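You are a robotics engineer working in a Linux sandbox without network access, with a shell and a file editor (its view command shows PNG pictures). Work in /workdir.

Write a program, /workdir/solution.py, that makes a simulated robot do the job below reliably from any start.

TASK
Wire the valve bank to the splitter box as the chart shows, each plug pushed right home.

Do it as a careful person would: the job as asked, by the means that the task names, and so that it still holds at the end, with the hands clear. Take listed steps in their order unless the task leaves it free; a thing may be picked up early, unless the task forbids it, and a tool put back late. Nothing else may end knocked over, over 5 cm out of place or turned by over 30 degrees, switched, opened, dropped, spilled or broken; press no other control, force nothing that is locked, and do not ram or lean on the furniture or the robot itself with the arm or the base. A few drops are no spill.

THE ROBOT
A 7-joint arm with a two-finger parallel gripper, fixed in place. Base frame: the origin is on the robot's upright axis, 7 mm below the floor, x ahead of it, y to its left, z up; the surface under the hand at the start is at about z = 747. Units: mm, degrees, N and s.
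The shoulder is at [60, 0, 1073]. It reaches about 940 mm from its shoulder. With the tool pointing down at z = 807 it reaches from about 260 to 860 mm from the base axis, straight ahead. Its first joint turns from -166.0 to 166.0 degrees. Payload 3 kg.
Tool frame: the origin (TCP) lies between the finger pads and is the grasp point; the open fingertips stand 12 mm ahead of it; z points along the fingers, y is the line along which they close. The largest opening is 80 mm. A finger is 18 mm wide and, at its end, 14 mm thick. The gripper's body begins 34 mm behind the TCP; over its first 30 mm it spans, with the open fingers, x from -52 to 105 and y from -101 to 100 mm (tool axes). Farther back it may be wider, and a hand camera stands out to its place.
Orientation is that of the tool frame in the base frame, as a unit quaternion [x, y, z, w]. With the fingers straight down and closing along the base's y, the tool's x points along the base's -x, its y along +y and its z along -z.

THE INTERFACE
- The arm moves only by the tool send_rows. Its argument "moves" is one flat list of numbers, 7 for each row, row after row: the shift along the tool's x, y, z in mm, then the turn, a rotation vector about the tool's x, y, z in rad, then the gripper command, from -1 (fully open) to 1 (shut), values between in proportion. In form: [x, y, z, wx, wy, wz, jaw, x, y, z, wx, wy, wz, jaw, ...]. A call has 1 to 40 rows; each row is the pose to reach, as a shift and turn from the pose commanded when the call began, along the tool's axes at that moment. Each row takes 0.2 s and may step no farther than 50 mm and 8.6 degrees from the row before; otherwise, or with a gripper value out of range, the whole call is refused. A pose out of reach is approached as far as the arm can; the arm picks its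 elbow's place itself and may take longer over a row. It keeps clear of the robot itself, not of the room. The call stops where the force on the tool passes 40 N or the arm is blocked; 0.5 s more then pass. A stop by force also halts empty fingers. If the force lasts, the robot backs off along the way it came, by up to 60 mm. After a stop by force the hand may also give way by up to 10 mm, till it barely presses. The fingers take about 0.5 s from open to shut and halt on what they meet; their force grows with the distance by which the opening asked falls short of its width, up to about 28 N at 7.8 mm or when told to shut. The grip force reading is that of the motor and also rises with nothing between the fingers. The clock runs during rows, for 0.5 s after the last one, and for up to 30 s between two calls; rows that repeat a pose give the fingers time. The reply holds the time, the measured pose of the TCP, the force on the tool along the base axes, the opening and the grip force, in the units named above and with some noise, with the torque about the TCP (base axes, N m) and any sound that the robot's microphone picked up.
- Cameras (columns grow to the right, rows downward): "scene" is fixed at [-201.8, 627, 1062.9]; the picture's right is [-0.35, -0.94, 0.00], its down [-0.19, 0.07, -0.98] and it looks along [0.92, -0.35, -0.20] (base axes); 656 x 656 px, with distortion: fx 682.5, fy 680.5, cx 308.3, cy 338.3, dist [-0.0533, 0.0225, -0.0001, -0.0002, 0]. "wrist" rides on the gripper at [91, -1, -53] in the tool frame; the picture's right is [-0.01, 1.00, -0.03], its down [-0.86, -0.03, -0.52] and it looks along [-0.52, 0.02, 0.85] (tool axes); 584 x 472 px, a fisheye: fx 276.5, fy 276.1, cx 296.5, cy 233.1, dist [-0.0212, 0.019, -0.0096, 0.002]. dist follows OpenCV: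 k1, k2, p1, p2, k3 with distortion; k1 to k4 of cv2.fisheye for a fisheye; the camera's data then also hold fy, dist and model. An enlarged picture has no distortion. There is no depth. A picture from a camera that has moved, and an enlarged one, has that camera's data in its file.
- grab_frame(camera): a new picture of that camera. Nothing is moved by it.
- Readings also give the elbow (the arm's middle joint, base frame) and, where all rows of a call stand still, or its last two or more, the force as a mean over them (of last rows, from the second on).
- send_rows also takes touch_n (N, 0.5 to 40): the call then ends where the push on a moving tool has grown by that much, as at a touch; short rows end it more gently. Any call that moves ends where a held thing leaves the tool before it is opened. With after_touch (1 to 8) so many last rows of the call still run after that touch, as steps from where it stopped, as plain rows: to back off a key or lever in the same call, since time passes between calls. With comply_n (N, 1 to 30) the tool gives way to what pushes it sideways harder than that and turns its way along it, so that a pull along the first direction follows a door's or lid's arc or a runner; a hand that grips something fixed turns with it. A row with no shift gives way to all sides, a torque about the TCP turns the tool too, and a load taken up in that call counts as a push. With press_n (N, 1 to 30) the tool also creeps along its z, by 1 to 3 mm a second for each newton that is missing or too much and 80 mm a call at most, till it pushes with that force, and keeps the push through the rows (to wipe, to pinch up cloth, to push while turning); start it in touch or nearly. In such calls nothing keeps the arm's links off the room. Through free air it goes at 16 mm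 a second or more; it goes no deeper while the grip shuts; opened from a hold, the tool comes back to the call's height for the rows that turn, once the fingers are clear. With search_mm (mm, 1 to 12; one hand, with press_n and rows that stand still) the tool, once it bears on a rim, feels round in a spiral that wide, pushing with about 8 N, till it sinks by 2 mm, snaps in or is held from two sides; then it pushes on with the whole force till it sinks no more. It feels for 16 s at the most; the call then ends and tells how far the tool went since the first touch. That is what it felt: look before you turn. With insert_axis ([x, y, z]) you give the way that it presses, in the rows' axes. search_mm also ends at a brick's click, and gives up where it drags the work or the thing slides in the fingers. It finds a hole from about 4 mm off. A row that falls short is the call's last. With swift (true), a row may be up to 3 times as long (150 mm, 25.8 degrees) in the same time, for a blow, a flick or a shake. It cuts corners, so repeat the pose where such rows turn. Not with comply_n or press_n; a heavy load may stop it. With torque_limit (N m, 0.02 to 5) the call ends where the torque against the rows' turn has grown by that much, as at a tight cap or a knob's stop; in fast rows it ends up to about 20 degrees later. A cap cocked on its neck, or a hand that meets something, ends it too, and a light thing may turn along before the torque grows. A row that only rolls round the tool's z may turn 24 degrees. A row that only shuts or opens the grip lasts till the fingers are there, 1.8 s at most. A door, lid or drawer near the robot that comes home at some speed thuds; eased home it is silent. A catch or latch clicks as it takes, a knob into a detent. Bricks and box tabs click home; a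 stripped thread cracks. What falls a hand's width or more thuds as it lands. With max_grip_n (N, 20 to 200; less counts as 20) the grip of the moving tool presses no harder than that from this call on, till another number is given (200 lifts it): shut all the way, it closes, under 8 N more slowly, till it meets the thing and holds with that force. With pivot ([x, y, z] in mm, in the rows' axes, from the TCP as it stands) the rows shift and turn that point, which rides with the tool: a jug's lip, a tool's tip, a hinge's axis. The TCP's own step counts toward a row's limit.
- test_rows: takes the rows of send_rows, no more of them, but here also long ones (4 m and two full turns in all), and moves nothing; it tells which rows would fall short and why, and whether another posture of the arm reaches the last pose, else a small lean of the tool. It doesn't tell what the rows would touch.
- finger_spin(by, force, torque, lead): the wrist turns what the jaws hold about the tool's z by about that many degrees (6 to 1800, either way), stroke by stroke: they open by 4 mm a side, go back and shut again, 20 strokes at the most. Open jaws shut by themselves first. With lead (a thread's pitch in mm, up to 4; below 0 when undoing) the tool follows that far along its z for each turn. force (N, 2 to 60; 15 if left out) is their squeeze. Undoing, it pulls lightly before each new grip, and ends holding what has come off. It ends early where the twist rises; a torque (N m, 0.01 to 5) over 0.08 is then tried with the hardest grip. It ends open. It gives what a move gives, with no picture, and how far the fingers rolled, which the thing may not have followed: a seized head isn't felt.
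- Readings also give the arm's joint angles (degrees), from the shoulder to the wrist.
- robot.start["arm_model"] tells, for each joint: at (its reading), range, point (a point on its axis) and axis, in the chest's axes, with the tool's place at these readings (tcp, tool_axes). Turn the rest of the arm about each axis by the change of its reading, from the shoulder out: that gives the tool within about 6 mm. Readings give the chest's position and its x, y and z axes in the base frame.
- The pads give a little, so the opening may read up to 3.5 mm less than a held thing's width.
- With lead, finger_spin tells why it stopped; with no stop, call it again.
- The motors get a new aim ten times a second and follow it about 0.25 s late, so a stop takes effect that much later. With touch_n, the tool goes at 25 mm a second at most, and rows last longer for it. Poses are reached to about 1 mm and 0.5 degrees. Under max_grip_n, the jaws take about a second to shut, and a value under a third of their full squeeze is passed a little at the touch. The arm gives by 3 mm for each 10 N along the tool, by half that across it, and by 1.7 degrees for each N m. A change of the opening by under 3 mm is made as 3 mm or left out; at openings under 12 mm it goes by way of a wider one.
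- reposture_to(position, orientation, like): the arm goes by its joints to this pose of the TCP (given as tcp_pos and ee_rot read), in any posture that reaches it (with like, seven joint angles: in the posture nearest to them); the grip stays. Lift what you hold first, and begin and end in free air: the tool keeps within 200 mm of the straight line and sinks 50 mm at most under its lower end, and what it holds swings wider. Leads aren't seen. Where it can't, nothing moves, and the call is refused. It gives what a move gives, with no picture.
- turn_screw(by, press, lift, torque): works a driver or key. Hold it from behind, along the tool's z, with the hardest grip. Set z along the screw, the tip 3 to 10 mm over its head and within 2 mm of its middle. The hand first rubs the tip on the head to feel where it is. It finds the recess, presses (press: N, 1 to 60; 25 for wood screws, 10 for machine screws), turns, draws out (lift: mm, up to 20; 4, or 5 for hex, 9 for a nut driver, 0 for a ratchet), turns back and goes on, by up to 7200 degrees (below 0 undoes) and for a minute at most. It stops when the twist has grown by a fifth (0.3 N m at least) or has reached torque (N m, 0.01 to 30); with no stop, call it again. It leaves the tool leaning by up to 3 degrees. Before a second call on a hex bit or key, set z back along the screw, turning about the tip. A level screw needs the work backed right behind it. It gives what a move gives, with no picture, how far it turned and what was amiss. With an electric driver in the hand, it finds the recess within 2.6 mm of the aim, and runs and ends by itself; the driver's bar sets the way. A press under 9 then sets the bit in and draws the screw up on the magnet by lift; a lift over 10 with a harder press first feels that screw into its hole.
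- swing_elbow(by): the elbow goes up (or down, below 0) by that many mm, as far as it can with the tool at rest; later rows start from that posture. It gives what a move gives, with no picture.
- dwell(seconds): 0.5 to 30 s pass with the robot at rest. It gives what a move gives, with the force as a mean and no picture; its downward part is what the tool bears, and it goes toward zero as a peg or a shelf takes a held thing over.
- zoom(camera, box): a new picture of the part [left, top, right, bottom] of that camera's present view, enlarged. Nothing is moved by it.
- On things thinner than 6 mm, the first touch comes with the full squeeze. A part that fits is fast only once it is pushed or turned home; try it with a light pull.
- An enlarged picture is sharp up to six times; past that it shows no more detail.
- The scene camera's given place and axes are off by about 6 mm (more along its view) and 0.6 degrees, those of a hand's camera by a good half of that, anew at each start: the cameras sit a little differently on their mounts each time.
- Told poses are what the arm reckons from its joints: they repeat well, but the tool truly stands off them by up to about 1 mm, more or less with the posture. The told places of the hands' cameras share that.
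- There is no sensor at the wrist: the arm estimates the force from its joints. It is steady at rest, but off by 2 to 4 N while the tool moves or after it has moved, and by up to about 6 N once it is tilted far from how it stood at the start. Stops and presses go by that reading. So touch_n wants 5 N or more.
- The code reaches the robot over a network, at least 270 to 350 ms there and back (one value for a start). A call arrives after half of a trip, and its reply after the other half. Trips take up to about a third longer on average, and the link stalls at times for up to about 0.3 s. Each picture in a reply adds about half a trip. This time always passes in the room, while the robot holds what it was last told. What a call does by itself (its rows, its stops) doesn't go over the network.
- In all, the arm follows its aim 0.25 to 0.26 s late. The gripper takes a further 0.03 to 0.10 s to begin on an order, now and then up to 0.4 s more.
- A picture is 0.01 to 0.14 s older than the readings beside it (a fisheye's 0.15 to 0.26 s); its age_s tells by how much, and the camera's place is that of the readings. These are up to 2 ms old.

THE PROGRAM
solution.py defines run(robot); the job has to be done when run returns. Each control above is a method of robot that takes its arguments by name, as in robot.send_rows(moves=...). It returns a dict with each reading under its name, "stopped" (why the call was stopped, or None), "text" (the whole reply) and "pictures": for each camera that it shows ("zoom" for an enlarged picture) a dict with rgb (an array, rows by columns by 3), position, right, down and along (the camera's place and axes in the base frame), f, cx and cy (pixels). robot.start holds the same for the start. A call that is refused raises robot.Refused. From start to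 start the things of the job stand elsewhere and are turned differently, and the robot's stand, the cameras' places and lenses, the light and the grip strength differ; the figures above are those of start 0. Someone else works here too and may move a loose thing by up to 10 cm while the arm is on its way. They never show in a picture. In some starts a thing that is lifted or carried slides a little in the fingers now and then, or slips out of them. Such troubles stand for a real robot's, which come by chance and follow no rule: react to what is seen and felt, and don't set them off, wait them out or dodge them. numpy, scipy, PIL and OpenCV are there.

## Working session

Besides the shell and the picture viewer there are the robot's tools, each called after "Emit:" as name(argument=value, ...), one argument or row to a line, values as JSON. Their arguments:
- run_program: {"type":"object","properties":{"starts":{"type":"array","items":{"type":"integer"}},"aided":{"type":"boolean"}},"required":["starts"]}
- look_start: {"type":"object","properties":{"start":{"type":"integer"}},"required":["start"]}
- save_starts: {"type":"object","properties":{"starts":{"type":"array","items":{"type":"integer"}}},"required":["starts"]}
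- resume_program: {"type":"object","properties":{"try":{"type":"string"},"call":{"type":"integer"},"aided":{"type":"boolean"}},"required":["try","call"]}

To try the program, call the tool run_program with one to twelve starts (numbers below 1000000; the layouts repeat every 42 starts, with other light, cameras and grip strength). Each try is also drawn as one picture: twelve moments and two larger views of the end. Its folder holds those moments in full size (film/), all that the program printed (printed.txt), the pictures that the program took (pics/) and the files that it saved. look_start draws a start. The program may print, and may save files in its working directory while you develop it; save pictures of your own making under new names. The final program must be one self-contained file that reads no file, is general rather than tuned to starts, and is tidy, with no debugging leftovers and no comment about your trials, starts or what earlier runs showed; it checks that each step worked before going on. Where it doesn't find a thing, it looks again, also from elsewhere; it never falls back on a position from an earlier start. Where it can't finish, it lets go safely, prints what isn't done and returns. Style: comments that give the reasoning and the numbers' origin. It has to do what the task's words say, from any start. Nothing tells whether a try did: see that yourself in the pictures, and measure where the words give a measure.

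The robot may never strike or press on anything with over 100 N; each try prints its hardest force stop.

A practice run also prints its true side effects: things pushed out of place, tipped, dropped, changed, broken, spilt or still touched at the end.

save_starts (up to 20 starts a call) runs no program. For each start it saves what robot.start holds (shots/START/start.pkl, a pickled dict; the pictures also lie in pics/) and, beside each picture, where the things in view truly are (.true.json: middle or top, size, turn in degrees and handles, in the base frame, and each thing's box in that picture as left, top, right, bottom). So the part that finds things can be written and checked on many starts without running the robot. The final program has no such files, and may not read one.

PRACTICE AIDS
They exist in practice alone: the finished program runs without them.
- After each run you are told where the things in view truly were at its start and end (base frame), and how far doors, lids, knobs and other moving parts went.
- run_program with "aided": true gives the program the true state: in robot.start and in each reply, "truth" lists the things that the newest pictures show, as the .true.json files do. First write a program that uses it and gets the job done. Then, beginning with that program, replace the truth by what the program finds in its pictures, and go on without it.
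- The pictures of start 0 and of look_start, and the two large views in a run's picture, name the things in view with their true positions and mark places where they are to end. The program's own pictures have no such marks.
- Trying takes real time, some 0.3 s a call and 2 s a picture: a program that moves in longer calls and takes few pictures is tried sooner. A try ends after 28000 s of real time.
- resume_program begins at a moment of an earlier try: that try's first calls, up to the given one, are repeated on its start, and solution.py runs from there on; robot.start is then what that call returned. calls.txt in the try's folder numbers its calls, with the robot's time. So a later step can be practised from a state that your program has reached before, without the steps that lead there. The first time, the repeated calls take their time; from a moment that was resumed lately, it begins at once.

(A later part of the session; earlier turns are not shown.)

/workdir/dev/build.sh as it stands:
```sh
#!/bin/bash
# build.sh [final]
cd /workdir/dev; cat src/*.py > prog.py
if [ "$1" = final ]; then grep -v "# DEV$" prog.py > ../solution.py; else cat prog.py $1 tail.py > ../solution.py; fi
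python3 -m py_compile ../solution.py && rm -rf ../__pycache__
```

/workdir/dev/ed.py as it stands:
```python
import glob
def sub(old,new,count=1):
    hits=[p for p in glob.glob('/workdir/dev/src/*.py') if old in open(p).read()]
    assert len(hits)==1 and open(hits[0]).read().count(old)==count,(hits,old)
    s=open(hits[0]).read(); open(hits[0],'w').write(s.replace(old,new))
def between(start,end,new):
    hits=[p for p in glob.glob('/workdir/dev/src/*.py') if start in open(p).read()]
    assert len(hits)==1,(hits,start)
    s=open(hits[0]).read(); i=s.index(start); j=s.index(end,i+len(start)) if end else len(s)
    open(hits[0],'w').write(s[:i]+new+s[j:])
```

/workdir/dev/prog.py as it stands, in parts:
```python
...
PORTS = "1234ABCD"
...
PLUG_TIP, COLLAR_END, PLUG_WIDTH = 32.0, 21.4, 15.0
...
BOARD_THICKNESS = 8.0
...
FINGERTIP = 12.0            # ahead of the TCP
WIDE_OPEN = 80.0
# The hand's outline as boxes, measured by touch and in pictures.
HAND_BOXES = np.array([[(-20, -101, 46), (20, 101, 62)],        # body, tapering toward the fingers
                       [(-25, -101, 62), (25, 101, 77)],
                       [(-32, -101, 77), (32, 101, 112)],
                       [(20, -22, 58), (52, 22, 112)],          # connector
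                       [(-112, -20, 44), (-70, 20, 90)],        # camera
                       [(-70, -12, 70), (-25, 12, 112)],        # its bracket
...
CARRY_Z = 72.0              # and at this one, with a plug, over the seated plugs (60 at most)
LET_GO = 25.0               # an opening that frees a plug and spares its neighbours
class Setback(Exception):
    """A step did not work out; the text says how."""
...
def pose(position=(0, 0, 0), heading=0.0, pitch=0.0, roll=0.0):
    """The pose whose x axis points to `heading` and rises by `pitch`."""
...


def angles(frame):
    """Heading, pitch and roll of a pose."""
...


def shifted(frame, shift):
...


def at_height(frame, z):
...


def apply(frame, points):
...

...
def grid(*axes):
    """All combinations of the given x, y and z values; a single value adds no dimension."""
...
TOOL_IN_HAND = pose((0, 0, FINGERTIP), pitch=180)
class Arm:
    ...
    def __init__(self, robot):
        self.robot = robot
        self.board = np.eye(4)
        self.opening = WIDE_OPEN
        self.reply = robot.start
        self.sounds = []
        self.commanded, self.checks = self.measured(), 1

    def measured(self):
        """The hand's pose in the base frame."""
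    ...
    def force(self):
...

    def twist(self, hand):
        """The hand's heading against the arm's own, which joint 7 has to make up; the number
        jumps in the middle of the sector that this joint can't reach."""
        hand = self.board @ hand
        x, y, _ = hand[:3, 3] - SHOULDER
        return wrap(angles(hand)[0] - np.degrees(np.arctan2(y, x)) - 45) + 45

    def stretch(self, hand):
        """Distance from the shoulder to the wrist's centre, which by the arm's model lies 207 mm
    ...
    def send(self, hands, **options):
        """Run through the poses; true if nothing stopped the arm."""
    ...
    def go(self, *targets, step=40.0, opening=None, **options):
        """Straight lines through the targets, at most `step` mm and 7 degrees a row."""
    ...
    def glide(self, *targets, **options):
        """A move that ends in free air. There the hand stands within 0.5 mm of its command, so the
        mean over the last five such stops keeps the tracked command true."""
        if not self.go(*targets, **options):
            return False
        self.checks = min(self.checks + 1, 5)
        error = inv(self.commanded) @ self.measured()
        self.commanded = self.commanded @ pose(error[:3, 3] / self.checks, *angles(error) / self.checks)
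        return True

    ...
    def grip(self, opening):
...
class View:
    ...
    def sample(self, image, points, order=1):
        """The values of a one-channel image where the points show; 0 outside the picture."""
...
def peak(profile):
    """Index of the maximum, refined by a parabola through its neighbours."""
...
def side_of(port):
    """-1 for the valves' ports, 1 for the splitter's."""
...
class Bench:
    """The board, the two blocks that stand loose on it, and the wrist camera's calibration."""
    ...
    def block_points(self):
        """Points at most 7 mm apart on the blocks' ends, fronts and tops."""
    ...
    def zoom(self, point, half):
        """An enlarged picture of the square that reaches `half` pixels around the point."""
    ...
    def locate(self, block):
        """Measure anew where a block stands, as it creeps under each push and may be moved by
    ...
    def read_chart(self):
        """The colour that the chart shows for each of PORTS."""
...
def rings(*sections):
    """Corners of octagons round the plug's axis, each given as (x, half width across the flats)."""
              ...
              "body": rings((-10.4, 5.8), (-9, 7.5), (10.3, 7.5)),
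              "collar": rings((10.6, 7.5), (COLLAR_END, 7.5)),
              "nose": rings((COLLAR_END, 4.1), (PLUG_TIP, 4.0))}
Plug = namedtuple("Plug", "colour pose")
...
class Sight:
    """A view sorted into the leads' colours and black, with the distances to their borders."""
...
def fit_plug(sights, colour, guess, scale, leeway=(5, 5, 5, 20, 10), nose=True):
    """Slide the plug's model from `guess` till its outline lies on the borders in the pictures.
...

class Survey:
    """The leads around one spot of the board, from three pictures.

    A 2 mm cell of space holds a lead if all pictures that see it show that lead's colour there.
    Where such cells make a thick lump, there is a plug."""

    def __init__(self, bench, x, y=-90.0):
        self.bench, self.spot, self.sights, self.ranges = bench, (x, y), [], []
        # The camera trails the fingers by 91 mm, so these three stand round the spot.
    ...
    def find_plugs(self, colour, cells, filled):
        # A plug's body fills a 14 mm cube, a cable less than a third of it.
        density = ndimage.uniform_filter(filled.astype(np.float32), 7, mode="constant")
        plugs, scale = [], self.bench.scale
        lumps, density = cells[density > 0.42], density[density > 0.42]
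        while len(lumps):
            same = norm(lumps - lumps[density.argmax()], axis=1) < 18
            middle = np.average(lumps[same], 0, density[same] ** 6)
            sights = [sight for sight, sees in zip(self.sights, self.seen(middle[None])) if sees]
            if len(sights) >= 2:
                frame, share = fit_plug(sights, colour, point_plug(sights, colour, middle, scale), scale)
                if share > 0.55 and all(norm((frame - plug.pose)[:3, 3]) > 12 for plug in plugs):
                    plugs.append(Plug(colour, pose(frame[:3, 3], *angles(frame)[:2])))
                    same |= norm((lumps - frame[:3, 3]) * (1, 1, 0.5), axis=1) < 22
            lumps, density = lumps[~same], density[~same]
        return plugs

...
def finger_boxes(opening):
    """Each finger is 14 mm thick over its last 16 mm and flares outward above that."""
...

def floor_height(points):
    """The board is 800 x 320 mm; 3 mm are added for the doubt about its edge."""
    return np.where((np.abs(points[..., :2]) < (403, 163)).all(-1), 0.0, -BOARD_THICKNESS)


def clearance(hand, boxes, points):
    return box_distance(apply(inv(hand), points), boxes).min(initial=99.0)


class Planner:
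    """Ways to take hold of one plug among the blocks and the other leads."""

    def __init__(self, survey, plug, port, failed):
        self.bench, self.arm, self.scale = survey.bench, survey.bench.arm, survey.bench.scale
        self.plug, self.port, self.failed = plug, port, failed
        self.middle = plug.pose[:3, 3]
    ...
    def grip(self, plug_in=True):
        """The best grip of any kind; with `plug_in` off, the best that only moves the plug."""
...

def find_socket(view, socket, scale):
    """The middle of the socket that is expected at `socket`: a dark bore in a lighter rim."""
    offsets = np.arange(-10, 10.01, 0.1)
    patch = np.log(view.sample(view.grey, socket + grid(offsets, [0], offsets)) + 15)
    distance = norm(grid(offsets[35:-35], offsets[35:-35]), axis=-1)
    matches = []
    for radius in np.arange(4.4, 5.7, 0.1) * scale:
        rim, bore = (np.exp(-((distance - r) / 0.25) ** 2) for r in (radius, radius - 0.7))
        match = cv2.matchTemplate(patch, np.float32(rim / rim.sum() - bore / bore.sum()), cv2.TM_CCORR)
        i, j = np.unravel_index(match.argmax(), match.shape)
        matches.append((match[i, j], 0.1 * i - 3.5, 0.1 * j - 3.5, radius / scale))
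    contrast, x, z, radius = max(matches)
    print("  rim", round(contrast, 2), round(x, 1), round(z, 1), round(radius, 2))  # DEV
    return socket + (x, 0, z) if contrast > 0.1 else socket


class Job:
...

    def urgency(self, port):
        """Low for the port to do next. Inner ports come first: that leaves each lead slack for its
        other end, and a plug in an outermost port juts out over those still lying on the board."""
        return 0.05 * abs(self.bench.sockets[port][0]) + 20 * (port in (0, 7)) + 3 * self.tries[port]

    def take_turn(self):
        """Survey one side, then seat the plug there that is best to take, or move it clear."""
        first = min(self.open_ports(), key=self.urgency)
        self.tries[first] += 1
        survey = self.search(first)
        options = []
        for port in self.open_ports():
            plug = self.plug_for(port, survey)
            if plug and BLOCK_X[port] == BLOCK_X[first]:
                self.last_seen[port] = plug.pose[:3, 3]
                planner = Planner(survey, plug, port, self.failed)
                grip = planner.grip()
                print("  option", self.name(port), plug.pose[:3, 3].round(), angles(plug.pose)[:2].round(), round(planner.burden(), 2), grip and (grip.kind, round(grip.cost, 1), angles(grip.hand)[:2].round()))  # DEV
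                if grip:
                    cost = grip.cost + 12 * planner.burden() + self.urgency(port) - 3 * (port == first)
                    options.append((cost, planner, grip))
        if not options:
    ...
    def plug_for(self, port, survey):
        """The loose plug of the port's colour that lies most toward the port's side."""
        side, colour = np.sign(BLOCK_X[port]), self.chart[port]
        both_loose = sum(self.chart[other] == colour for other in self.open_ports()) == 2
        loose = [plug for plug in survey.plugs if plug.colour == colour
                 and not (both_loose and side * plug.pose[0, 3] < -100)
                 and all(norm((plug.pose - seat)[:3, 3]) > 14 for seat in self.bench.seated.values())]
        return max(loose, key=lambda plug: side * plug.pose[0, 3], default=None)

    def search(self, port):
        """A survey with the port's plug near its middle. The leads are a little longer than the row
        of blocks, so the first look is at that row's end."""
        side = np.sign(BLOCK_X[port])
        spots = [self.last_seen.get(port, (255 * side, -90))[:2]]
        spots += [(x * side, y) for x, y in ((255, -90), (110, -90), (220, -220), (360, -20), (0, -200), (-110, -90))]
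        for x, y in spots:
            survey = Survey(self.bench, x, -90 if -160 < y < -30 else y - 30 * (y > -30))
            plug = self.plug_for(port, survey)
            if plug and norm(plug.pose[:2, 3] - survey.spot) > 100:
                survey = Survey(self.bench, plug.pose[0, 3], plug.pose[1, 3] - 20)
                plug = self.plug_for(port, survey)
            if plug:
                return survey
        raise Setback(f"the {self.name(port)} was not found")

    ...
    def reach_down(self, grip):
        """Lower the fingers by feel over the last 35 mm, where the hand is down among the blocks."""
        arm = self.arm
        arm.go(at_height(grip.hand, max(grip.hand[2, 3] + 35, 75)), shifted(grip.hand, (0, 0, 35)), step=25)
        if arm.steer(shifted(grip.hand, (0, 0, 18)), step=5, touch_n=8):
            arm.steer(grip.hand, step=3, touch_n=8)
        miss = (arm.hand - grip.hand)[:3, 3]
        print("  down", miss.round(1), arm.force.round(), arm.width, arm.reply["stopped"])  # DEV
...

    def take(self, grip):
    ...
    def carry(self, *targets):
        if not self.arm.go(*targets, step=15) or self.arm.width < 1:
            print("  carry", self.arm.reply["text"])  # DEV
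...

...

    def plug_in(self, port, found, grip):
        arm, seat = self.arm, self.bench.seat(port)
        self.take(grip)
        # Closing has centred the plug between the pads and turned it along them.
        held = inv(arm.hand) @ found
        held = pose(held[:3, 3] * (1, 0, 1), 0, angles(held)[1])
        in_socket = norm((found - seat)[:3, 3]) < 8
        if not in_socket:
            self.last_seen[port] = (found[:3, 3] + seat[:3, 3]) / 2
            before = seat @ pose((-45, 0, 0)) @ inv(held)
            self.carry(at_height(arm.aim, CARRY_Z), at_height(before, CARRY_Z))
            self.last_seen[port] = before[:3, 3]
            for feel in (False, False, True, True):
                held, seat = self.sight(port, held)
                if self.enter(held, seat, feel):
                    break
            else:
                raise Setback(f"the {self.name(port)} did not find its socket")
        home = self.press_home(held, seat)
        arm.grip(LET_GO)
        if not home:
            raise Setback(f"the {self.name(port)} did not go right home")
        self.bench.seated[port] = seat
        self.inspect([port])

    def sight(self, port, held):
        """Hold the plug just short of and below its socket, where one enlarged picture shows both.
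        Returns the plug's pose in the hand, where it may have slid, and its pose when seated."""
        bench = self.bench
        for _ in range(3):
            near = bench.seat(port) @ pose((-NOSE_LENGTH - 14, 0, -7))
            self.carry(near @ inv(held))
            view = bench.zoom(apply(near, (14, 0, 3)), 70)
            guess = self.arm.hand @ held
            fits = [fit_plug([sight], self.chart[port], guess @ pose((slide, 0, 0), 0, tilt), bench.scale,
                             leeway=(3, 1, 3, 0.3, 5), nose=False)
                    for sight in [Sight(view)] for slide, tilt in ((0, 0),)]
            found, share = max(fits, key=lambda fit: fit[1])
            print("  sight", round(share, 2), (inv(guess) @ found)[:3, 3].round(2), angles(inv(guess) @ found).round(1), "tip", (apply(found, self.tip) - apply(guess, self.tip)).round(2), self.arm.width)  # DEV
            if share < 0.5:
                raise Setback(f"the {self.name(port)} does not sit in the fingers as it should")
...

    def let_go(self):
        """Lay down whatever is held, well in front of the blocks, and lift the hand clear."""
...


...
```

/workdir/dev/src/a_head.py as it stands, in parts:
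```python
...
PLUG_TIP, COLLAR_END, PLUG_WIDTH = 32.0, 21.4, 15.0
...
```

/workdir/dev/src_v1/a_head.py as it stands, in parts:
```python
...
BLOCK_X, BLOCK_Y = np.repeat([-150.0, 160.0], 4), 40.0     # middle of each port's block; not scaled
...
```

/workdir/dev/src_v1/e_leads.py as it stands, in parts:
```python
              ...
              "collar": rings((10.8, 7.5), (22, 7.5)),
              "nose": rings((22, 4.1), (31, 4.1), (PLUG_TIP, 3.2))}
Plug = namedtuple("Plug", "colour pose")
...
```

```bash
cd /workdir/dev; cat > e.py <<'E'
from ed import *
sub('''rings((10.6, 7.5), (COLLAR_END, 7.5)),''','''rings((10.6, 7.5), (22, 7.5)),''')
sub('''rings((COLLAR_END, 4.1), (PLUG_TIP, 4.0))}''','''rings((22, 4.1), (31, 4.1), (PLUG_TIP, 3.2))}''')
E
python3 e.py; ./build.sh; python3 t2.py 4 5 12 13 17 18 24 25 | tail -1; python3 t5.py
```

```text
56 [-0.69  0.07 -0.32 -0.63  0.22 -1.27] [0.78 0.55 0.72 0.44 0.64 1.23] [-2.85 -1.13 -1.63 -1.53 -1.   -3.53] [1.02 1.76 1.05 0.69 2.4  1.94]
green | 0.02 2.2 [-0.3   0.66  0.03] 0.1 | -0.01 2.2 [ 0.46  0.69 -0.02] 0.4 | 0.06 2.2 [0.11 0.68 0.  ] 0.2
red | -0.1 0.7 [ 0.13  0.48 -0.15] -0.3 | -0.41 0.7 [0.35 0.49 0.01] 0.6 | -0.12 0.7 [ 0.13  0.48 -0.12] -0.2
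blue | -0.14 0.7 [-0.6   0.56 -0.2 ] -0.4 | -0.11 0.7 [ 0.79  0.69 -0.71] 0.7 | 0.01 0.7 [-0.22  0.6  -0.43] -0.3
yellow | 0.24 0.7 [-0.02  0.34  0.35] 0.6 | -0.33 0.7 [-0.1   0.34  0.85] 1.4 | 0.07 0.7 [-0.11  0.35  0.54] 0.8
green | 0.06 0.8 [0.61 0.58 0.09] 0.2 | 0.19 0.8 [0.51 0.57 0.04] -0.1 | 0.08 0.8 [0.54 0.58 0.11] 0.1
blue | -0.35 0.7 [-0.06 -0.03 -0.53] -0.9 | -0.12 0.7 [ 0.65 -0.04 -0.89] -0.7 | -0.16 0.7 [ 0.21 -0.04 -0.72] -1.0
yellow | -0.14 0.5 [-0.17  0.18 -0.21] -0.4 | -0.06 0.5 [ 0.6   0.22 -0.65] -0.1 | -0.04 0.5 [ 0.09  0.2  -0.43] -0.5
red | -0.06 0.6 [ 0.4   0.47 -0.09] -0.2 | 0.04 0.6 [ 0.39  0.48 -0.13] -0.3 | -0.03 0.6 [ 0.38  0.47 -0.09] -0.2
```

```bash
cd /workdir/dev; cat > e.py <<'E'
from ed import *
sub('''        self.commanded, self.checks = self.measured(), 1
''','''        self.commanded, self.checks = self.measured(), 1
        self.idle_force = np.zeros(3)
''')
sub('''        self.checks = min(self.checks + 1, 5)
''','''        self.checks, self.idle_force = min(self.checks + 1, 5), self.force
''')
sub('''    def twist(self''','''    def thrust(self, frame):
        """How hard the hand pushes along the frame's x axis."""
        return (self.idle_force - self.force) @ frame[:3, 0]

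    def twist(self''')
sub('''                    plugs.append(Plug(colour, pose(frame[:3, 3], *angles(frame)[:2])))''',
    '''                    plugs.append(Plug(colour, settled(frame, scale)))''')
between('def floor_height','def clearance','')
sub('''class Survey:''','''def floor_height(points):
    """The board is 800 x 320 mm; 3 mm are added for the doubt about its edge."""
    return np.where((np.abs(points[..., :2]) < (403, 163)).all(-1), 0.0, -BOARD_THICKNESS)


def settled(frame, scale):
    """A plug that seems to lie flat, within the errors of the fit, is taken to do so exactly."""
    heading, pitch, _ = angles(frame)
    resting = floor_height(frame[:3, 3]) + PLUG_WIDTH * scale / 2
    if abs(frame[2, 3] - resting) < 1.8 and -4.5 < pitch < 2.5:     # its shadow makes the nose look low
        return at_height(pose(frame[:3, 3], heading), resting)
    return pose(frame[:3, 3], heading, pitch)


class Survey:''')
between('def find_socket','    def urgency','''def find_seat(view, seat, scale):
    """The expected seat, moved sideways to where the view shows a dark bore in a lighter rim."""
    offsets = np.arange(-10, 10.01, 0.1)
    patch = np.log(view.sample(view.grey, apply(seat, grid([COLLAR_END * scale], offsets, offsets))) + 15)
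    distance = norm(grid(offsets[35:-35], offsets[35:-35]), axis=-1)
    matches = []
    for radius in np.arange(4.5, 5.35, 0.1) * scale:
        rim, bore = (np.exp(-((distance - r) / 0.25) ** 2) for r in (radius, radius - 0.7))
        match = cv2.matchTemplate(patch, np.float32(rim / rim.sum() - bore / bore.sum()), cv2.TM_CCORR)
        i, j = np.unravel_index(match.argmax(), match.shape)
        matches.append((match[i, j], 0.1 * i - 3.5, 0.1 * j - 3.5))
        matches[-1] += (radius / scale,)  # DEV
    contrast, y, z = max(matches)[:3]
    print("  rim", np.round(max(matches), 2))  # DEV
    if contrast < 0.1:      # a bare face gives 0.02, a socket 0.3 or more
        raise Setback("the socket is not where it was")
    return seat @ pose((0, y, z))


def tilt_to_collar(view, frame, scale):
    """The plug's pose, tilted so that its collar ends where the view turns from bright to dark.
    That edge lies near the tip, whose height matters most."""
    rises = np.arange(-3, 3.01, 0.05)
    strip = apply(frame, grid([COLLAR_END], np.arange(-2, 2.1, 0.25), PLUG_WIDTH / 2 + rises) * scale)
    brightness = np.log(view.sample(view.rgb.min(-1), strip).mean(0) + 10)
    rise = rises[0] + 0.05 * peak(-ndimage.gaussian_filter1d(brightness, 3, order=1))
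    return frame @ pose(pitch=np.degrees(rise / COLLAR_END))


def find_held_plug(view, colour, guess, scale):
    """The pose of the plug between the fingers; `guess` is right unless it has slid in them."""
    sights, fits = [Sight(view)], []
    for slide, tilt in itertools.product((0, -7, 7), (0, -18, 18)):
        fits.append(fit_plug(sights, colour, guess @ pose((slide, 0, 0), 0, tilt), scale, (3, 1, 3, 0.3, 5), False))
        if fits[-1][1] > 0.85:
            break
    found, share = max(fits, key=lambda fit: fit[1])
    if share < 0.5:
        raise Setback(f"the {colour} plug does not sit in the fingers as it should")
    found, ends = tilt_to_collar(view, found, scale), [(0, 0, 0), (PLUG_TIP, 0, 0)]
    print("  held", len(fits), round(share, 2), (apply(inv(guess) @ found, ends) - ends).round(1).tolist(), angles(inv(guess) @ found)[1].round(1))  # DEV
    if norm(apply(found, ends) - apply(guess, ends), axis=1).max() < 2:
        # One picture tells little about distance, so a guess that nearly fits is given more weight.
        found = tilt_to_collar(view, fit_plug(sights, colour, guess, scale, (1, 1, 0.1, 0.3, 0.5), False)[0], scale)
    return found


class Job:
    MOST_ROUNDS, MOST_TRIES = 45, 10        # in all and for one port; mostly one a port will do

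    def __init__(self, robot, arm):
        self.arm = arm
        self.bench = Bench(robot, arm)
        self.chart = self.bench.read_chart()
        self.nose = (PLUG_TIP - COLLAR_END) * self.bench.scale
        self.tries = Counter()      # by port
        self.failed = []            # hand poses of grips that came to nothing
        self.last_seen = {}         # by port: where its plug is thought to lie
        self.unchecked = set()      # blocks that may have moved or lost a plug since they were seen

    def open_ports(self):
        return [port for port in range(8) if port not in self.bench.seated]

    def name(self, port):
        return f"{self.chart[port]} plug for port {PORTS[port]}"

    def both_loose(self, port):
        """Whether neither end of this port's lead is plugged in."""
        return all(self.chart[other] != self.chart[port] for other in self.bench.seated)

    def work(self):
        for _ in range(self.MOST_ROUNDS):
            try:
                while self.unchecked:
                    self.inspect(self.unchecked.pop())
                ports = [port for port in self.open_ports() if self.tries[port] < self.MOST_TRIES]
                if not ports:
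                    return
                self.take_turn(ports)
            except (Setback, self.arm.robot.Refused) as setback:
                print(f"Setback: {setback}")
                self.let_go()
                self.unchecked = {0, 1}

''')
sub("0.05 * abs(self.bench.sockets[port][0])","0.05 * abs(self.bench.seat(port)[0, 3])")
sub("def take_turn(self):","def take_turn(self, ports):")
sub("first = min(self.open_ports(), key","first = min(ports, key")
sub('''        for port in self.open_ports():
            plug = self.plug_for(port, survey)
            if plug and BLOCK_X[port] == BLOCK_X[first]:''','''        for port in ports:
            plug = self.plug_for(port, survey)
            if plug and side_of(port) == side_of(first):''')
between('''        side, colour = np.sign(BLOCK_X[port])''','''        return max(loose''','''        side, seats = side_of(port), [self.bench.seat(other) for other in self.bench.seated]
        loose = [plug for plug in survey.plugs if plug.colour == self.chart[port]
                 and not (self.both_loose(port) and side * plug.pose[0, 3] < -100)
                 and all(norm((plug.pose - seat)[:3, 3]) > 14 for seat in seats)]
''')
sub("        side = np.sign(BLOCK_X[port])","        side = side_of(port)")
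between('''        arm.go(at_height(grip.hand, max(''','''        miss = (arm.hand''','''        arm.glide(at_height(grip.hand, max(grip.hand[2, 3] + 35, 75)), shifted(grip.hand, (0, 0, 35)), step=25)
        if arm.glide(shifted(grip.hand, (0, 0, 18)), step=5, touch_n=8):
            arm.go(grip.hand, step=3, touch_n=8)
''')
sub("if not self.arm.go(*targets, step=15) or","if not self.arm.glide(*targets, step=15) or")
between('''    def plug_in(''','''    def let_go''','''    def plug_in(self, port, found, grip):
        arm, seat = self.arm, self.bench.seat(port)
        self.unchecked |= {port // 4} if self.both_loose(port) else {0, 1}
        self.take(grip)
        arm.sounds.clear()
        # Closing has centred the plug between the pads and turned it along them.
        held = inv(arm.hand) @ found
        held = pose(held[:3, 3] * (1, 0, 1), 0, angles(held)[1])
        in_socket = norm((found - seat)[:3, 3]) < 8
        if not in_socket:
            self.last_seen[port] = (found[:3, 3] + seat[:3, 3]) / 2
            before = seat @ pose((-45, 0, 0)) @ inv(held)
            self.carry(at_height(arm.aim, CARRY_Z), at_height(before, CARRY_Z))
            self.last_seen[port] = before[:3, 3]
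            for feel in (False, False, True, True):
                held, seat = self.sight(port, held)
                if self.enter(held, seat, feel):
                    break
            else:
                raise Setback(f"the {self.name(port)} did not find its socket")
        home = self.press_home(held, seat)
        arm.grip(LET_GO)
        if not home:
            raise Setback(f"the {self.name(port)} did not go right home")
        self.bench.seated.add(port)

    def sight(self, port, held):
        """Hold the plug just short of its socket, and so low that one enlarged picture shows both.
        Returns the plug's pose in the hand, where it may have slid, and its pose when seated."""
        bench, seat = self.bench, self.bench.seat(port)
        for _ in range(3):
            # The camera looks down on the tip by about 30 degrees plus the plug's tilt in the hand.
            near = seat @ pose((-self.nose - 13, 0, min(0.3 * angles(held)[1] - 5, 0)))
            self.carry(near @ inv(held))
            view, guess = bench.zoom(apply(near, (14, 0, 3)), 78), self.arm.hand @ held
            found = find_held_plug(view, self.chart[port], guess, bench.scale)
            held = inv(self.arm.hand) @ found
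            if norm(apply(found - guess, (PLUG_TIP, 0, 0))) < 3:
                break
        seat = find_seat(view, seat, bench.scale)
        hand = seat @ inv(held)
        room = clearance(hand, np.r_[HAND_BOXES, finger_boxes(LET_GO)], bench.block_points())
        if self.arm.stretch(hand) > 717 or room < 1:
            raise Setback(f"the {self.name(port)} has slid too far in the fingers")
        return held, seat

    def depth(self, held, seat):
        """How far the held plug's tip is past the block's face."""
        return self.nose + (inv(seat) @ self.arm.hand @ held)[0, 3]

    def advance(self, seat, distance):
        return self.arm.go(shifted(self.arm.aim, seat[:3, 0] * distance), step=2)

    def enter(self, held, seat, feel):
        """Put the nose into the socket, with `feel` searching round it; back off if that fails.

        Under 13 N even a tight plug sinks by 5 mm, while one on the rim stays put. The blocks only
        begin to slide at 22 N."""
        arm = self.arm
        far, near = (seat @ pose((-self.nose - gap, 0, 0)) @ inv(held) for gap in (8, 2))
        arm.glide(far, step=4)
        arm.glide(near, step=3)
        print("    tip", apply(inv(seat) @ arm.hand @ held, (self.nose, 0, 0)).round(1), arm.force.round())  # DEV
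        if feel:
            axis = (inv(TOOL_IN_HAND) @ held)[:3, 0]
            arm.send([arm.aim] * 10, press_n=10, search_mm=4, insert_axis=[float(value) for value in axis])
            print("    feel", arm.reply["stopped"], apply(inv(seat) @ arm.hand @ held, (self.nose, 0, 0)).round(1), arm.force.round())  # DEV
        for _ in range(8):
            missing = 14 - arm.thrust(seat)
            if missing < 2 or not self.advance(seat, min(missing / ARM_STIFFNESS, 3)):
                break
            print("    push", apply(inv(seat) @ arm.hand @ held, (self.nose, 0, 0)).round(1), ((arm.idle_force - arm.force) @ seat[:3, :3]).round(), arm.sounds[-1])  # DEV
            if self.depth(held, seat) > 3.5:
                break
        if self.depth(held, seat) > 3.5:
            return True
        print("  JAM")  # DEV
        arm.glide(far, step=4)
        return False

    def press_home(self, held, seat):
        """Press till the plug snaps in, then by 6 N more, which takes it the last 1.5 mm to its
        stop. Going on 2.5 mm past that would only mean that the block or the grip is sliding."""
        arm, enough, snapped = self.arm, 29, False
        for _ in range(16):
            if not snapped and "snap" in " ".join(arm.sounds):
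                enough, snapped = np.clip(arm.thrust(seat) + 6, 15, enough), True
            missing = enough - arm.thrust(seat)
            if missing < 1 or self.depth(held, seat) > self.nose + 2.5:
                break
            self.advance(seat, min(missing / ARM_STIFFNESS + 0.4, 1.8))
            print("    home", apply(inv(seat) @ arm.hand @ held, (self.nose, 0, 0)).round(1), ((arm.idle_force - arm.force) @ seat[:3, :3]).round(), arm.sounds[-1])  # DEV
        short = self.nose - self.depth(held, seat)
        # Ease off without ever pulling.
        self.advance(seat, min((arm.hand - arm.aim)[:3, 3] @ seat[:3, 0] + 1, 0))
        print("  HOME", snapped, round(-short, 1), round(enough), "eased", round(arm.thrust(seat)))  # DEV
        return short < (2.5 if snapped else 1)

    def inspect(self, block):
        """Look at a block and its plugs from above; a plug that isn't home counts as loose again."""
        bench = self.bench
        sights = [Sight(bench.locate(block))]
        for port in sorted(port for port in bench.seated if port // 4 == block):
            seat = bench.seat(port)
            found, share = fit_plug(sights, self.chart[port], seat, bench.scale, (5, 2, 0.02, 3, 0.2), False)
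            print("  inspect", PORTS[port], round(share, 2), (inv(seat) @ found)[:2, 3].round(1))  # DEV
            if share < 0.4 or (inv(seat) @ found)[0, 3] < -1.5:
                print(f"The {self.name(port)} is not home.")
                bench.seated.remove(port)
                self.last_seen[port] = seat[:3, 3]

''')
sub("WIDE_OPEN = 80.0\n","WIDE_OPEN = 80.0\nARM_STIFFNESS = 4.7         # N per mm in a level push, measured against a block\n")
E
python3 e.py; ./build.sh; grep -n "BLOCK_X\|sockets\[\|NOSE_LENGTH\|steer\|self.tip" src/*; python3 -m pyflakes prog.py
```

```text
python3.13: No module named pyflakes
```

Emit:
run_program(
  starts=[27,0,1,4],
  aided=true,
)

```text
start 27: the program ran to its end; ended at 526 s after 327 calls; force stops 0; side effects: none; picture: runs/014_start27/film.png
truly, at the start (base frame, mm): yellow lead middle [223.0, 587.0, 742.0]; yellow plug middle [-73.0, 591.0, 747.0], turned 89.0 degrees; yellow plug middle [518.0, 582.0, 747.0], turned -91.0 degrees; red lead middle [187.0, 553.0, 742.0]; red plug middle [-108.0, 558.0, 747.0], turned 89.0 degrees; red plug middle [482.0, 549.0, 747.0], turned -91.0 degrees; green lead middle [231.0, 530.0, 742.0]; green plug middle [-61.0, 524.0, 747.0], turned 82.0 degrees; green plug middle [524.0, 515.0, 747.0], turned -99.0 degrees; blue lead middle [191.0, 485.0, 742.0]; blue plug middle [-104.0, 490.0, 747.0], turned 89.0 degrees; blue plug middle [486.0, 481.0, 747.0], turned -91.0 degrees; valve bank middle [59.0, 670.0, 777.0], turned -1.0 degrees
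truly, at the end (base frame, mm): yellow lead middle [227.0, 578.0, 759.0]; yellow plug middle [89.0, 611.0, 791.0], turned -2.0 degrees; yellow plug middle [440.0, 606.0, 790.0], turned 179.0 degrees; red lead middle [157.0, 494.0, 758.0]; red plug middle [-35.0, 613.0, 791.0], turned -1.0 degrees; red plug middle [297.0, 608.0, 790.0], turned 0.0 degrees; green lead middle [240.0, 521.0, 760.0]; green plug middle [151.0, 610.0, 790.0], turned -2.0 degrees; green plug middle [345.0, 607.0, 791.0], turned -119.0 degrees; blue lead middle [216.0, 486.0, 754.0]; blue plug middle [28.0, 612.0, 790.0], turned 0.0 degrees; blue plug middle [392.0, 607.0, 790.0], turned -1.0 degrees; splitter box middle [369.0, 669.0, 776.0], turned -1.0 degrees; wiring board middle [208.0, 631.0, 735.0], turned -1.0 degrees; wiring chart middle [212.0, 914.0, 859.0], turned -2.0 degrees; valve bank middle [59.0, 673.0, 777.0], turned -1.0 degrees
[327] All eight plugs are home.

start 0: the program ran to its end; ended at 661 s after 369 calls; force stops 0; side effects: none; picture: runs/014_start0/film.png
truly, at the start (base frame, mm): yellow lead middle [588.0, 360.0, 760.0]; yellow plug middle [404.0, 583.0, 763.0], turned 37.0 degrees; yellow plug middle [801.0, 189.0, 763.0], turned -94.0 degrees; red lead middle [572.0, 373.0, 760.0]; red plug middle [368.0, 570.0, 763.0], turned 67.0 degrees; red plug middle [767.0, 162.0, 762.0], turned -133.0 degrees; green lead middle [576.0, 336.0, 761.0]; green plug middle [407.0, 515.0, 763.0], turned 98.0 degrees; green plug middle [755.0, 131.0, 762.0], turned -114.0 degrees; blue lead middle [540.0, 332.0, 758.0]; blue plug middle [335.0, 517.0, 762.0], turned 63.0 degrees; blue plug middle [721.0, 111.0, 762.0], turned -136.0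 degrees; valve bank middle [552.0, 546.0, 792.0], turned -46.0 degrees; wiring board middle [629.0, 411.0, 751.0], turned -46.0 degrees
truly, at the end (base frame, mm): yellow lead middle [583.0, 345.0, 775.0]; yellow plug middle [531.0, 485.0, 805.0], turned -47.0 degrees; yellow plug middle [776.0, 235.0, 804.0], turned 60.0 degrees; red lead middle [537.0, 369.0, 775.0]; red plug middle [448.0, 570.0, 805.0], turned -46.0 degrees; red plug middle [680.0, 333.0, 805.0], turned -44.0 degrees; green lead middle [606.0, 291.0, 783.0]; green plug middle [573.0, 442.0, 805.0], turned -46.0 degrees; green plug middle [712.0, 301.0, 804.0], turned -47.0 degrees; blue lead middle [540.0, 330.0, 773.0]; blue plug middle [490.0, 527.0, 804.0], turned -45.0 degrees; blue plug middle [744.0, 268.0, 805.0], turned -46.0 degrees; splitter box middle [770.0, 326.0, 791.0], turned -46.0 degrees; wiring board middle [630.0, 412.0, 751.0], turned -46.0 degrees; wiring chart middle [823.0, 601.0, 871.0], turned -46.0 degrees; valve bank middle [553.0, 547.0, 792.0], turned -46.0 degrees
[369] All eight plugs are home.

start 1: the program ran to its end; ended at 603 s after 339 calls; force stops 0; side effects: none; picture: runs/014_start1/film.png
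truly, at the start (base frame, mm): yellow lead middle [624.0, 384.0, 755.0]; yellow plug middle [409.0, 586.0, 759.0], turned 47.0 degrees; yellow plug middle [839.0, 181.0, 759.0], turned -133.0 degrees; red lead middle [550.0, 383.0, 757.0]; red plug middle [360.0, 586.0, 759.0], turned 51.0 degrees; red plug middle [729.0, 175.0, 759.0], turned -119.0 degrees; green lead middle [581.0, 343.0, 755.0]; green plug middle [366.0, 534.0, 759.0], turned 51.0 degrees; green plug middle [785.0, 145.0, 759.0], turned -148.0 degrees; blue lead middle [532.0, 330.0, 755.0]; blue plug middle [317.0, 533.0, 759.0], turned 47.0 degrees; blue plug middle [748.0, 127.0, 759.0], turned -133.0 degrees
truly, at the end (base frame, mm): yellow lead middle [602.0, 344.0, 774.0]; yellow plug middle [541.0, 491.0, 804.0], turned -44.0 degrees; yellow plug middle [797.0, 250.0, 804.0], turned 137.0 degrees; red lead middle [543.0, 383.0, 774.0]; red plug middle [450.0, 577.0, 804.0], turned -135.0 degrees; red plug middle [692.0, 348.0, 804.0], turned -43.0 degrees; green lead middle [604.0, 347.0, 772.0]; green plug middle [587.0, 448.0, 804.0], turned -44.0 degrees; green plug middle [727.0, 315.0, 804.0], turned -116.0 degrees; blue lead middle [544.0, 320.0, 773.0]; blue plug middle [496.0, 533.0, 803.0], turned -42.0 degrees; blue plug middle [762.0, 283.0, 804.0], turned -43.0 degrees; valve bank middle [561.0, 557.0, 790.0], turned -43.0 degrees; wiring board middle [643.0, 425.0, 748.0], turned -43.0 degrees; wiring chart middle [842.0, 624.0, 884.0], turned -43.0 degrees; splitter box middle [787.0, 345.0, 789.0], turned -43.0 degrees
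[339] All eight plugs are home.

start 4: the program ran to its end; ended at 642 s after 368 calls; force stops 0; side effects: none; picture: runs/014_start4/film.png
truly, at the start (base frame, mm): yellow lead middle [619.0, -50.0, 744.0]; yellow plug middle [593.0, 226.0, 748.0], turned 17.0 degrees; yellow plug middle [668.0, -334.0, 748.0], turned -161.0 degrees; red lead middle [608.0, -5.0, 745.0]; red plug middle [577.0, 269.0, 748.0], turned 50.0 degrees; red plug middle [629.0, -296.0, 748.0], turned -173.0 degrees; green lead middle [565.0, -51.0, 744.0]; green plug middle [535.0, 234.0, 748.0], turned 17.0 degrees; green plug middle [600.0, -331.0, 748.0], turned -172.0 degrees; blue lead middle [529.0, -48.0, 743.0]; blue plug middle [502.0, 212.0, 748.0], turned 40.0 degrees; blue plug middle [562.0, -310.0, 748.0], turned -173.0 degrees; wiring board middle [669.0, -14.0, 736.0], turned -83.0 degrees; valve bank middle [689.0, 140.0, 778.0], turned -83.0 degrees; splitter box middle [728.0, -168.0, 777.0], turned -83.0 degrees
truly, at the end (base frame, mm): yellow lead middle [598.0, -50.0, 757.0]; yellow plug middle [635.0, 102.0, 792.0], turned -83.0 degrees; yellow plug middle [679.0, -245.0, 791.0], turned -83.0 degrees; red lead middle [582.0, 7.0, 758.0]; red plug middle [619.0, 224.0, 791.0], turned -82.0 degrees; red plug middle [661.0, -106.0, 792.0], turned -81.0 degrees; green lead middle [587.0, -49.0, 762.0]; green plug middle [643.0, 41.0, 792.0], turned -82.0 degrees; green plug middle [667.0, -152.0, 792.0], turned 96.0 degrees; blue lead middle [534.0, -36.0, 753.0]; blue plug middle [627.0, 162.0, 791.0], turned -82.0 degrees; blue plug middle [673.0, -198.0, 791.0], turned -84.0 degrees; splitter box middle [731.0, -167.0,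 777.0], turned -83.0 degrees; wiring board middle [671.0, -14.0, 736.0], turned -83.0 degrees; wiring chart middle [952.0, 43.0, 872.0], turned -84.0 degrees; valve bank middle [691.0, 140.0, 778.0], turned -83.0 degrees
[368] All eight plugs are home.
```

```bash
cd /workdir; cat > dev/brief.py <<'E'
import sys,glob,re
for d in sorted(glob.glob('/workdir/runs/'+sys.argv[1]+'*')):
    print('==',d.split('/')[-1]); line=''
    for l in open(d+'/notes.txt'):
        m=re.match(r'\[(\d+)\]\s+(\S+)(.*)',l)
        if not m: print(l.rstrip()); continue
        n,k,r=m.groups(); r=re.sub(r'\s+',' ',r).replace('[ ','[').replace(' ]',']')
        if k=='DO':
            print(line); w=r.split(); line=f'{n} {w[0][0]}{w[4]} {w[5][:5]}'
        elif k=='HOME': w=r.split(); line+=f' H{"" if w[0]=="True" else "NOSNAP"} {w[1]} F{w[2]} e{w[4]}'
        elif k=='held': w=re.findall(r'-?[\d.]+',r); line+=f' h{w[1]}({w[5]},{w[7]},{w[8]})'
        elif k=='rim': w=re.findall(r'-?[\d.]+',r); line+=f' r{w[0]}({w[1]},{w[2]})'
        elif k=='inspect':
            w=re.findall(r'-?[\d.]+|[A-D]',r)
            if float(w[1])<.9 or abs(float(w[2]))>.8: line+=f' i{w[0]}:{w[1]},{w[2]}'
        elif k in('option','check','down','width','tip','push','home','block'): pass
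        else: line+=f' {k}{r}'
    print(line)
E
python3 dev/brief.py 014
```

```text
== 014_start0
 calibrated 39 39 [-4.9 0.3 3.71 0.2 0.12 0.23] 0.993 [160. 39.9] 0.03
28 g4 strai h0.94(0.9,-1.2,-0.5) r0.51(0.2,-0.1) JAM h1.0(1.3,-0.5,2.1) r0.5(0.,-0.1) H 2.0 F21 e4
69 bC strai h1.0(1.2,-0.6,-0.5) r0.7(0.1,-0.1) H 0.1 F16 e2
101 gB pinch
117 gB strai h1.0(1.3,-1.0,-0.0) r0.73(0.3,-0.1) JAM h1.0(1.8,-0.4,0.2) r0.72(0.4,0.) H 0.2 F15 e6
158 rA pinch
174 b2 strai h1.0(0.9,-1.2,-0.3) r0.8(0.3,-0.6) JAM h1.0(1.2,-0.2,1.0) r0.82(0.2,-0.3) H -0.8 F21 e4
215 y3 pinch
231 rA strai h1.0(1.6,-0.5,0.7) r0.66(0.,0.) H -0.0 F17 e5
262 y3 strai h1.0(1.2,-0.8,0.4) r0.66(0.1,-0.1) H -0.6 F22 e3 i2:1.0,-0.9 i3:1.0,-0.9 i4:1.0,-0.9
294 yD pinch
310 r1 strai h1.0(1.5,-0.4,0.4) r0.86(-0.1,0.1) H -0.1 F15 e2
343 yD strai h1.0(1.1,-1.3,0.2) r0.69(0.4,-0.5) H -1.6 F15 e5 All eight plugs are home.
== 014_start1
 calibrated 38 38 [-0.23 -1.99 5.87 -0.21 0.14 0.03] 1.047 [160. 40.] 0.0
28 g4 strai h1.0(1.8,-1.4,0.5) r0.6(0.4,-0.4) H 0.9 F16 e4
59 gB pinch
75 gB strai h1.0(1.8,-0.7,-0.3) r0.92(0.2,0.) H -0.4 F17 e5
108 bC strai h1.0(1.1,-0.2,-1.1) r0.83(0.4,0.2) H 0.7 F19 e3
140 rA pinch
156 b2 strai h1.0(0.6,-1.2,-0.7) r0.83(-0.1,-0.3) H -0.9 F29 e6 i2:1.0,-1.1
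191 y3 pinch
207 rA strai h0.97(1.3,-0.6,-0.7) r0.88(0.1,-0.1) H -0.2 F17 e6
239 y3 strai h1.0(1.0,-0.9,-0.1) r0.8(0.5,-0.4) JAM h1.0(1.5,-0.1,0.6) r0.85(0.4,0.2) H 0.1 F20 e3
279 yD strai h1.0(1.2,-0.6,-0.9) r0.8(0.,-0.4) H -0.5 F15 e4
311 r1 strai h0.99(1.2,-0.8,-0.0) r0.81(0.3,-0.4) H -0.3 F17 e5 i2:1.0,-0.9 All eight plugs are home.
== 014_start27
 calibrated 38 38 [-2.08 1.7 3.77 0.01 -0.17 -0.01] 1.034 [159.9 40.] 0.01
28 g4 strai h1.0(2.5,-0.7,0.2) r0.97(0.4,0.3) H 1.5 F21 e2
61 rA strai h1.0(1.6,-1.0,0.4) r0.57(0.2,0.) H 1.0 F15 e3
93 b2 strai h1.0(0.8,-0.3,-0.6) r0.75(0.4,0.1) JAM h1.0(0.1,-0.2,-0.5) r0.75(0.3,0.2) H 0.9 F16 e5
133 y3 strai h1.0(1.7,-0.2,1.4) r0.5(0.5,-0.3) JAM h1.0(0.0,-0.3,0.4) r0.23(0.5,-0.3) H 0.6 F22 e2
174 gB strai h1.0(1.7,-0.7,0.0) r1.06(0.,0.2) H -0.0 F17 e5
208 bC strai h1.0(0.5,-0.9,-1.0) r0.73(0.6,-0.1) JAM h1.0(0.9,-0.1,0.3) r0.78(0.2,0.2) H 0.0 F23 e4
253 yD strai h1.0(1.1,-0.5,-0.6) r0.73(0.,0.) JAM h1.0(0.4,-0.7,-0.3) r0.7(0.2,0.) H 0.0 F17 e3 i2:1.0,-0.9
296 r1 strai h1.0(2.1,-0.8,-0.2) r0.83(0.6,-0.5) H -0.1 F19 e3 i2:1.0,-0.9 All eight plugs are home.
== 014_start4
 calibrated 39 39 [-3.04 2.4 5.6 -0.24 -0.05 -0.18] 1.022 [159.7 40.] -0.01
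28 g4 strai h0.93(0.9,-0.7,1.7) r0.38(0.4,-0.3) JAM h0.91(1.0,-0.3,1.7) r0.57(0.5,0.) H -0.0 F20 e5 i4:0.87,-1.
68 bC strai h1.0(0.4,-0.7,-1.0) r0.73(0.,0.1) H -0.2 F15 e0
99 gB pinch
115 gB strai h1.0(0.9,-0.9,-0.7) r0.69(0.2,-0.1) H -0.7 F19 e5
150 rA pinch
166 b2 strai h1.0(-0.2,-0.4,-0.6) r0.74(0.1,-0.3) JAM h1.0(0.1,-0.2,-0.2) r0.69(0.,-0.2) H -0.4 F20 e5
209 y3 pinch
225 rA strai h0.97(0.8,-0.4,-0.7) r0.82(0.1,0.1) JAM h0.99(0.8,-0.4,0.0) r0.8(0.,0.2) H 0.3 F15 e4
265 y3 strai h1.0(-0.4,-0.6,-0.2) r0.73(-0.1,-0.2) H -0.6 F23 e4
299 yD strai h1.0(1.3,-0.7,-0.4) r0.8(0.,0.2) H 0.1 F18 e5
332 r1 strai h0.95(-0.2,-0.5,1.3) r0.35(0.4,-0.6) JAM h0.97(1.3,-0.2,1.7) r0.38(0.3,-0.3) H -0.3 F17 e4 All eight plugs are home.
```

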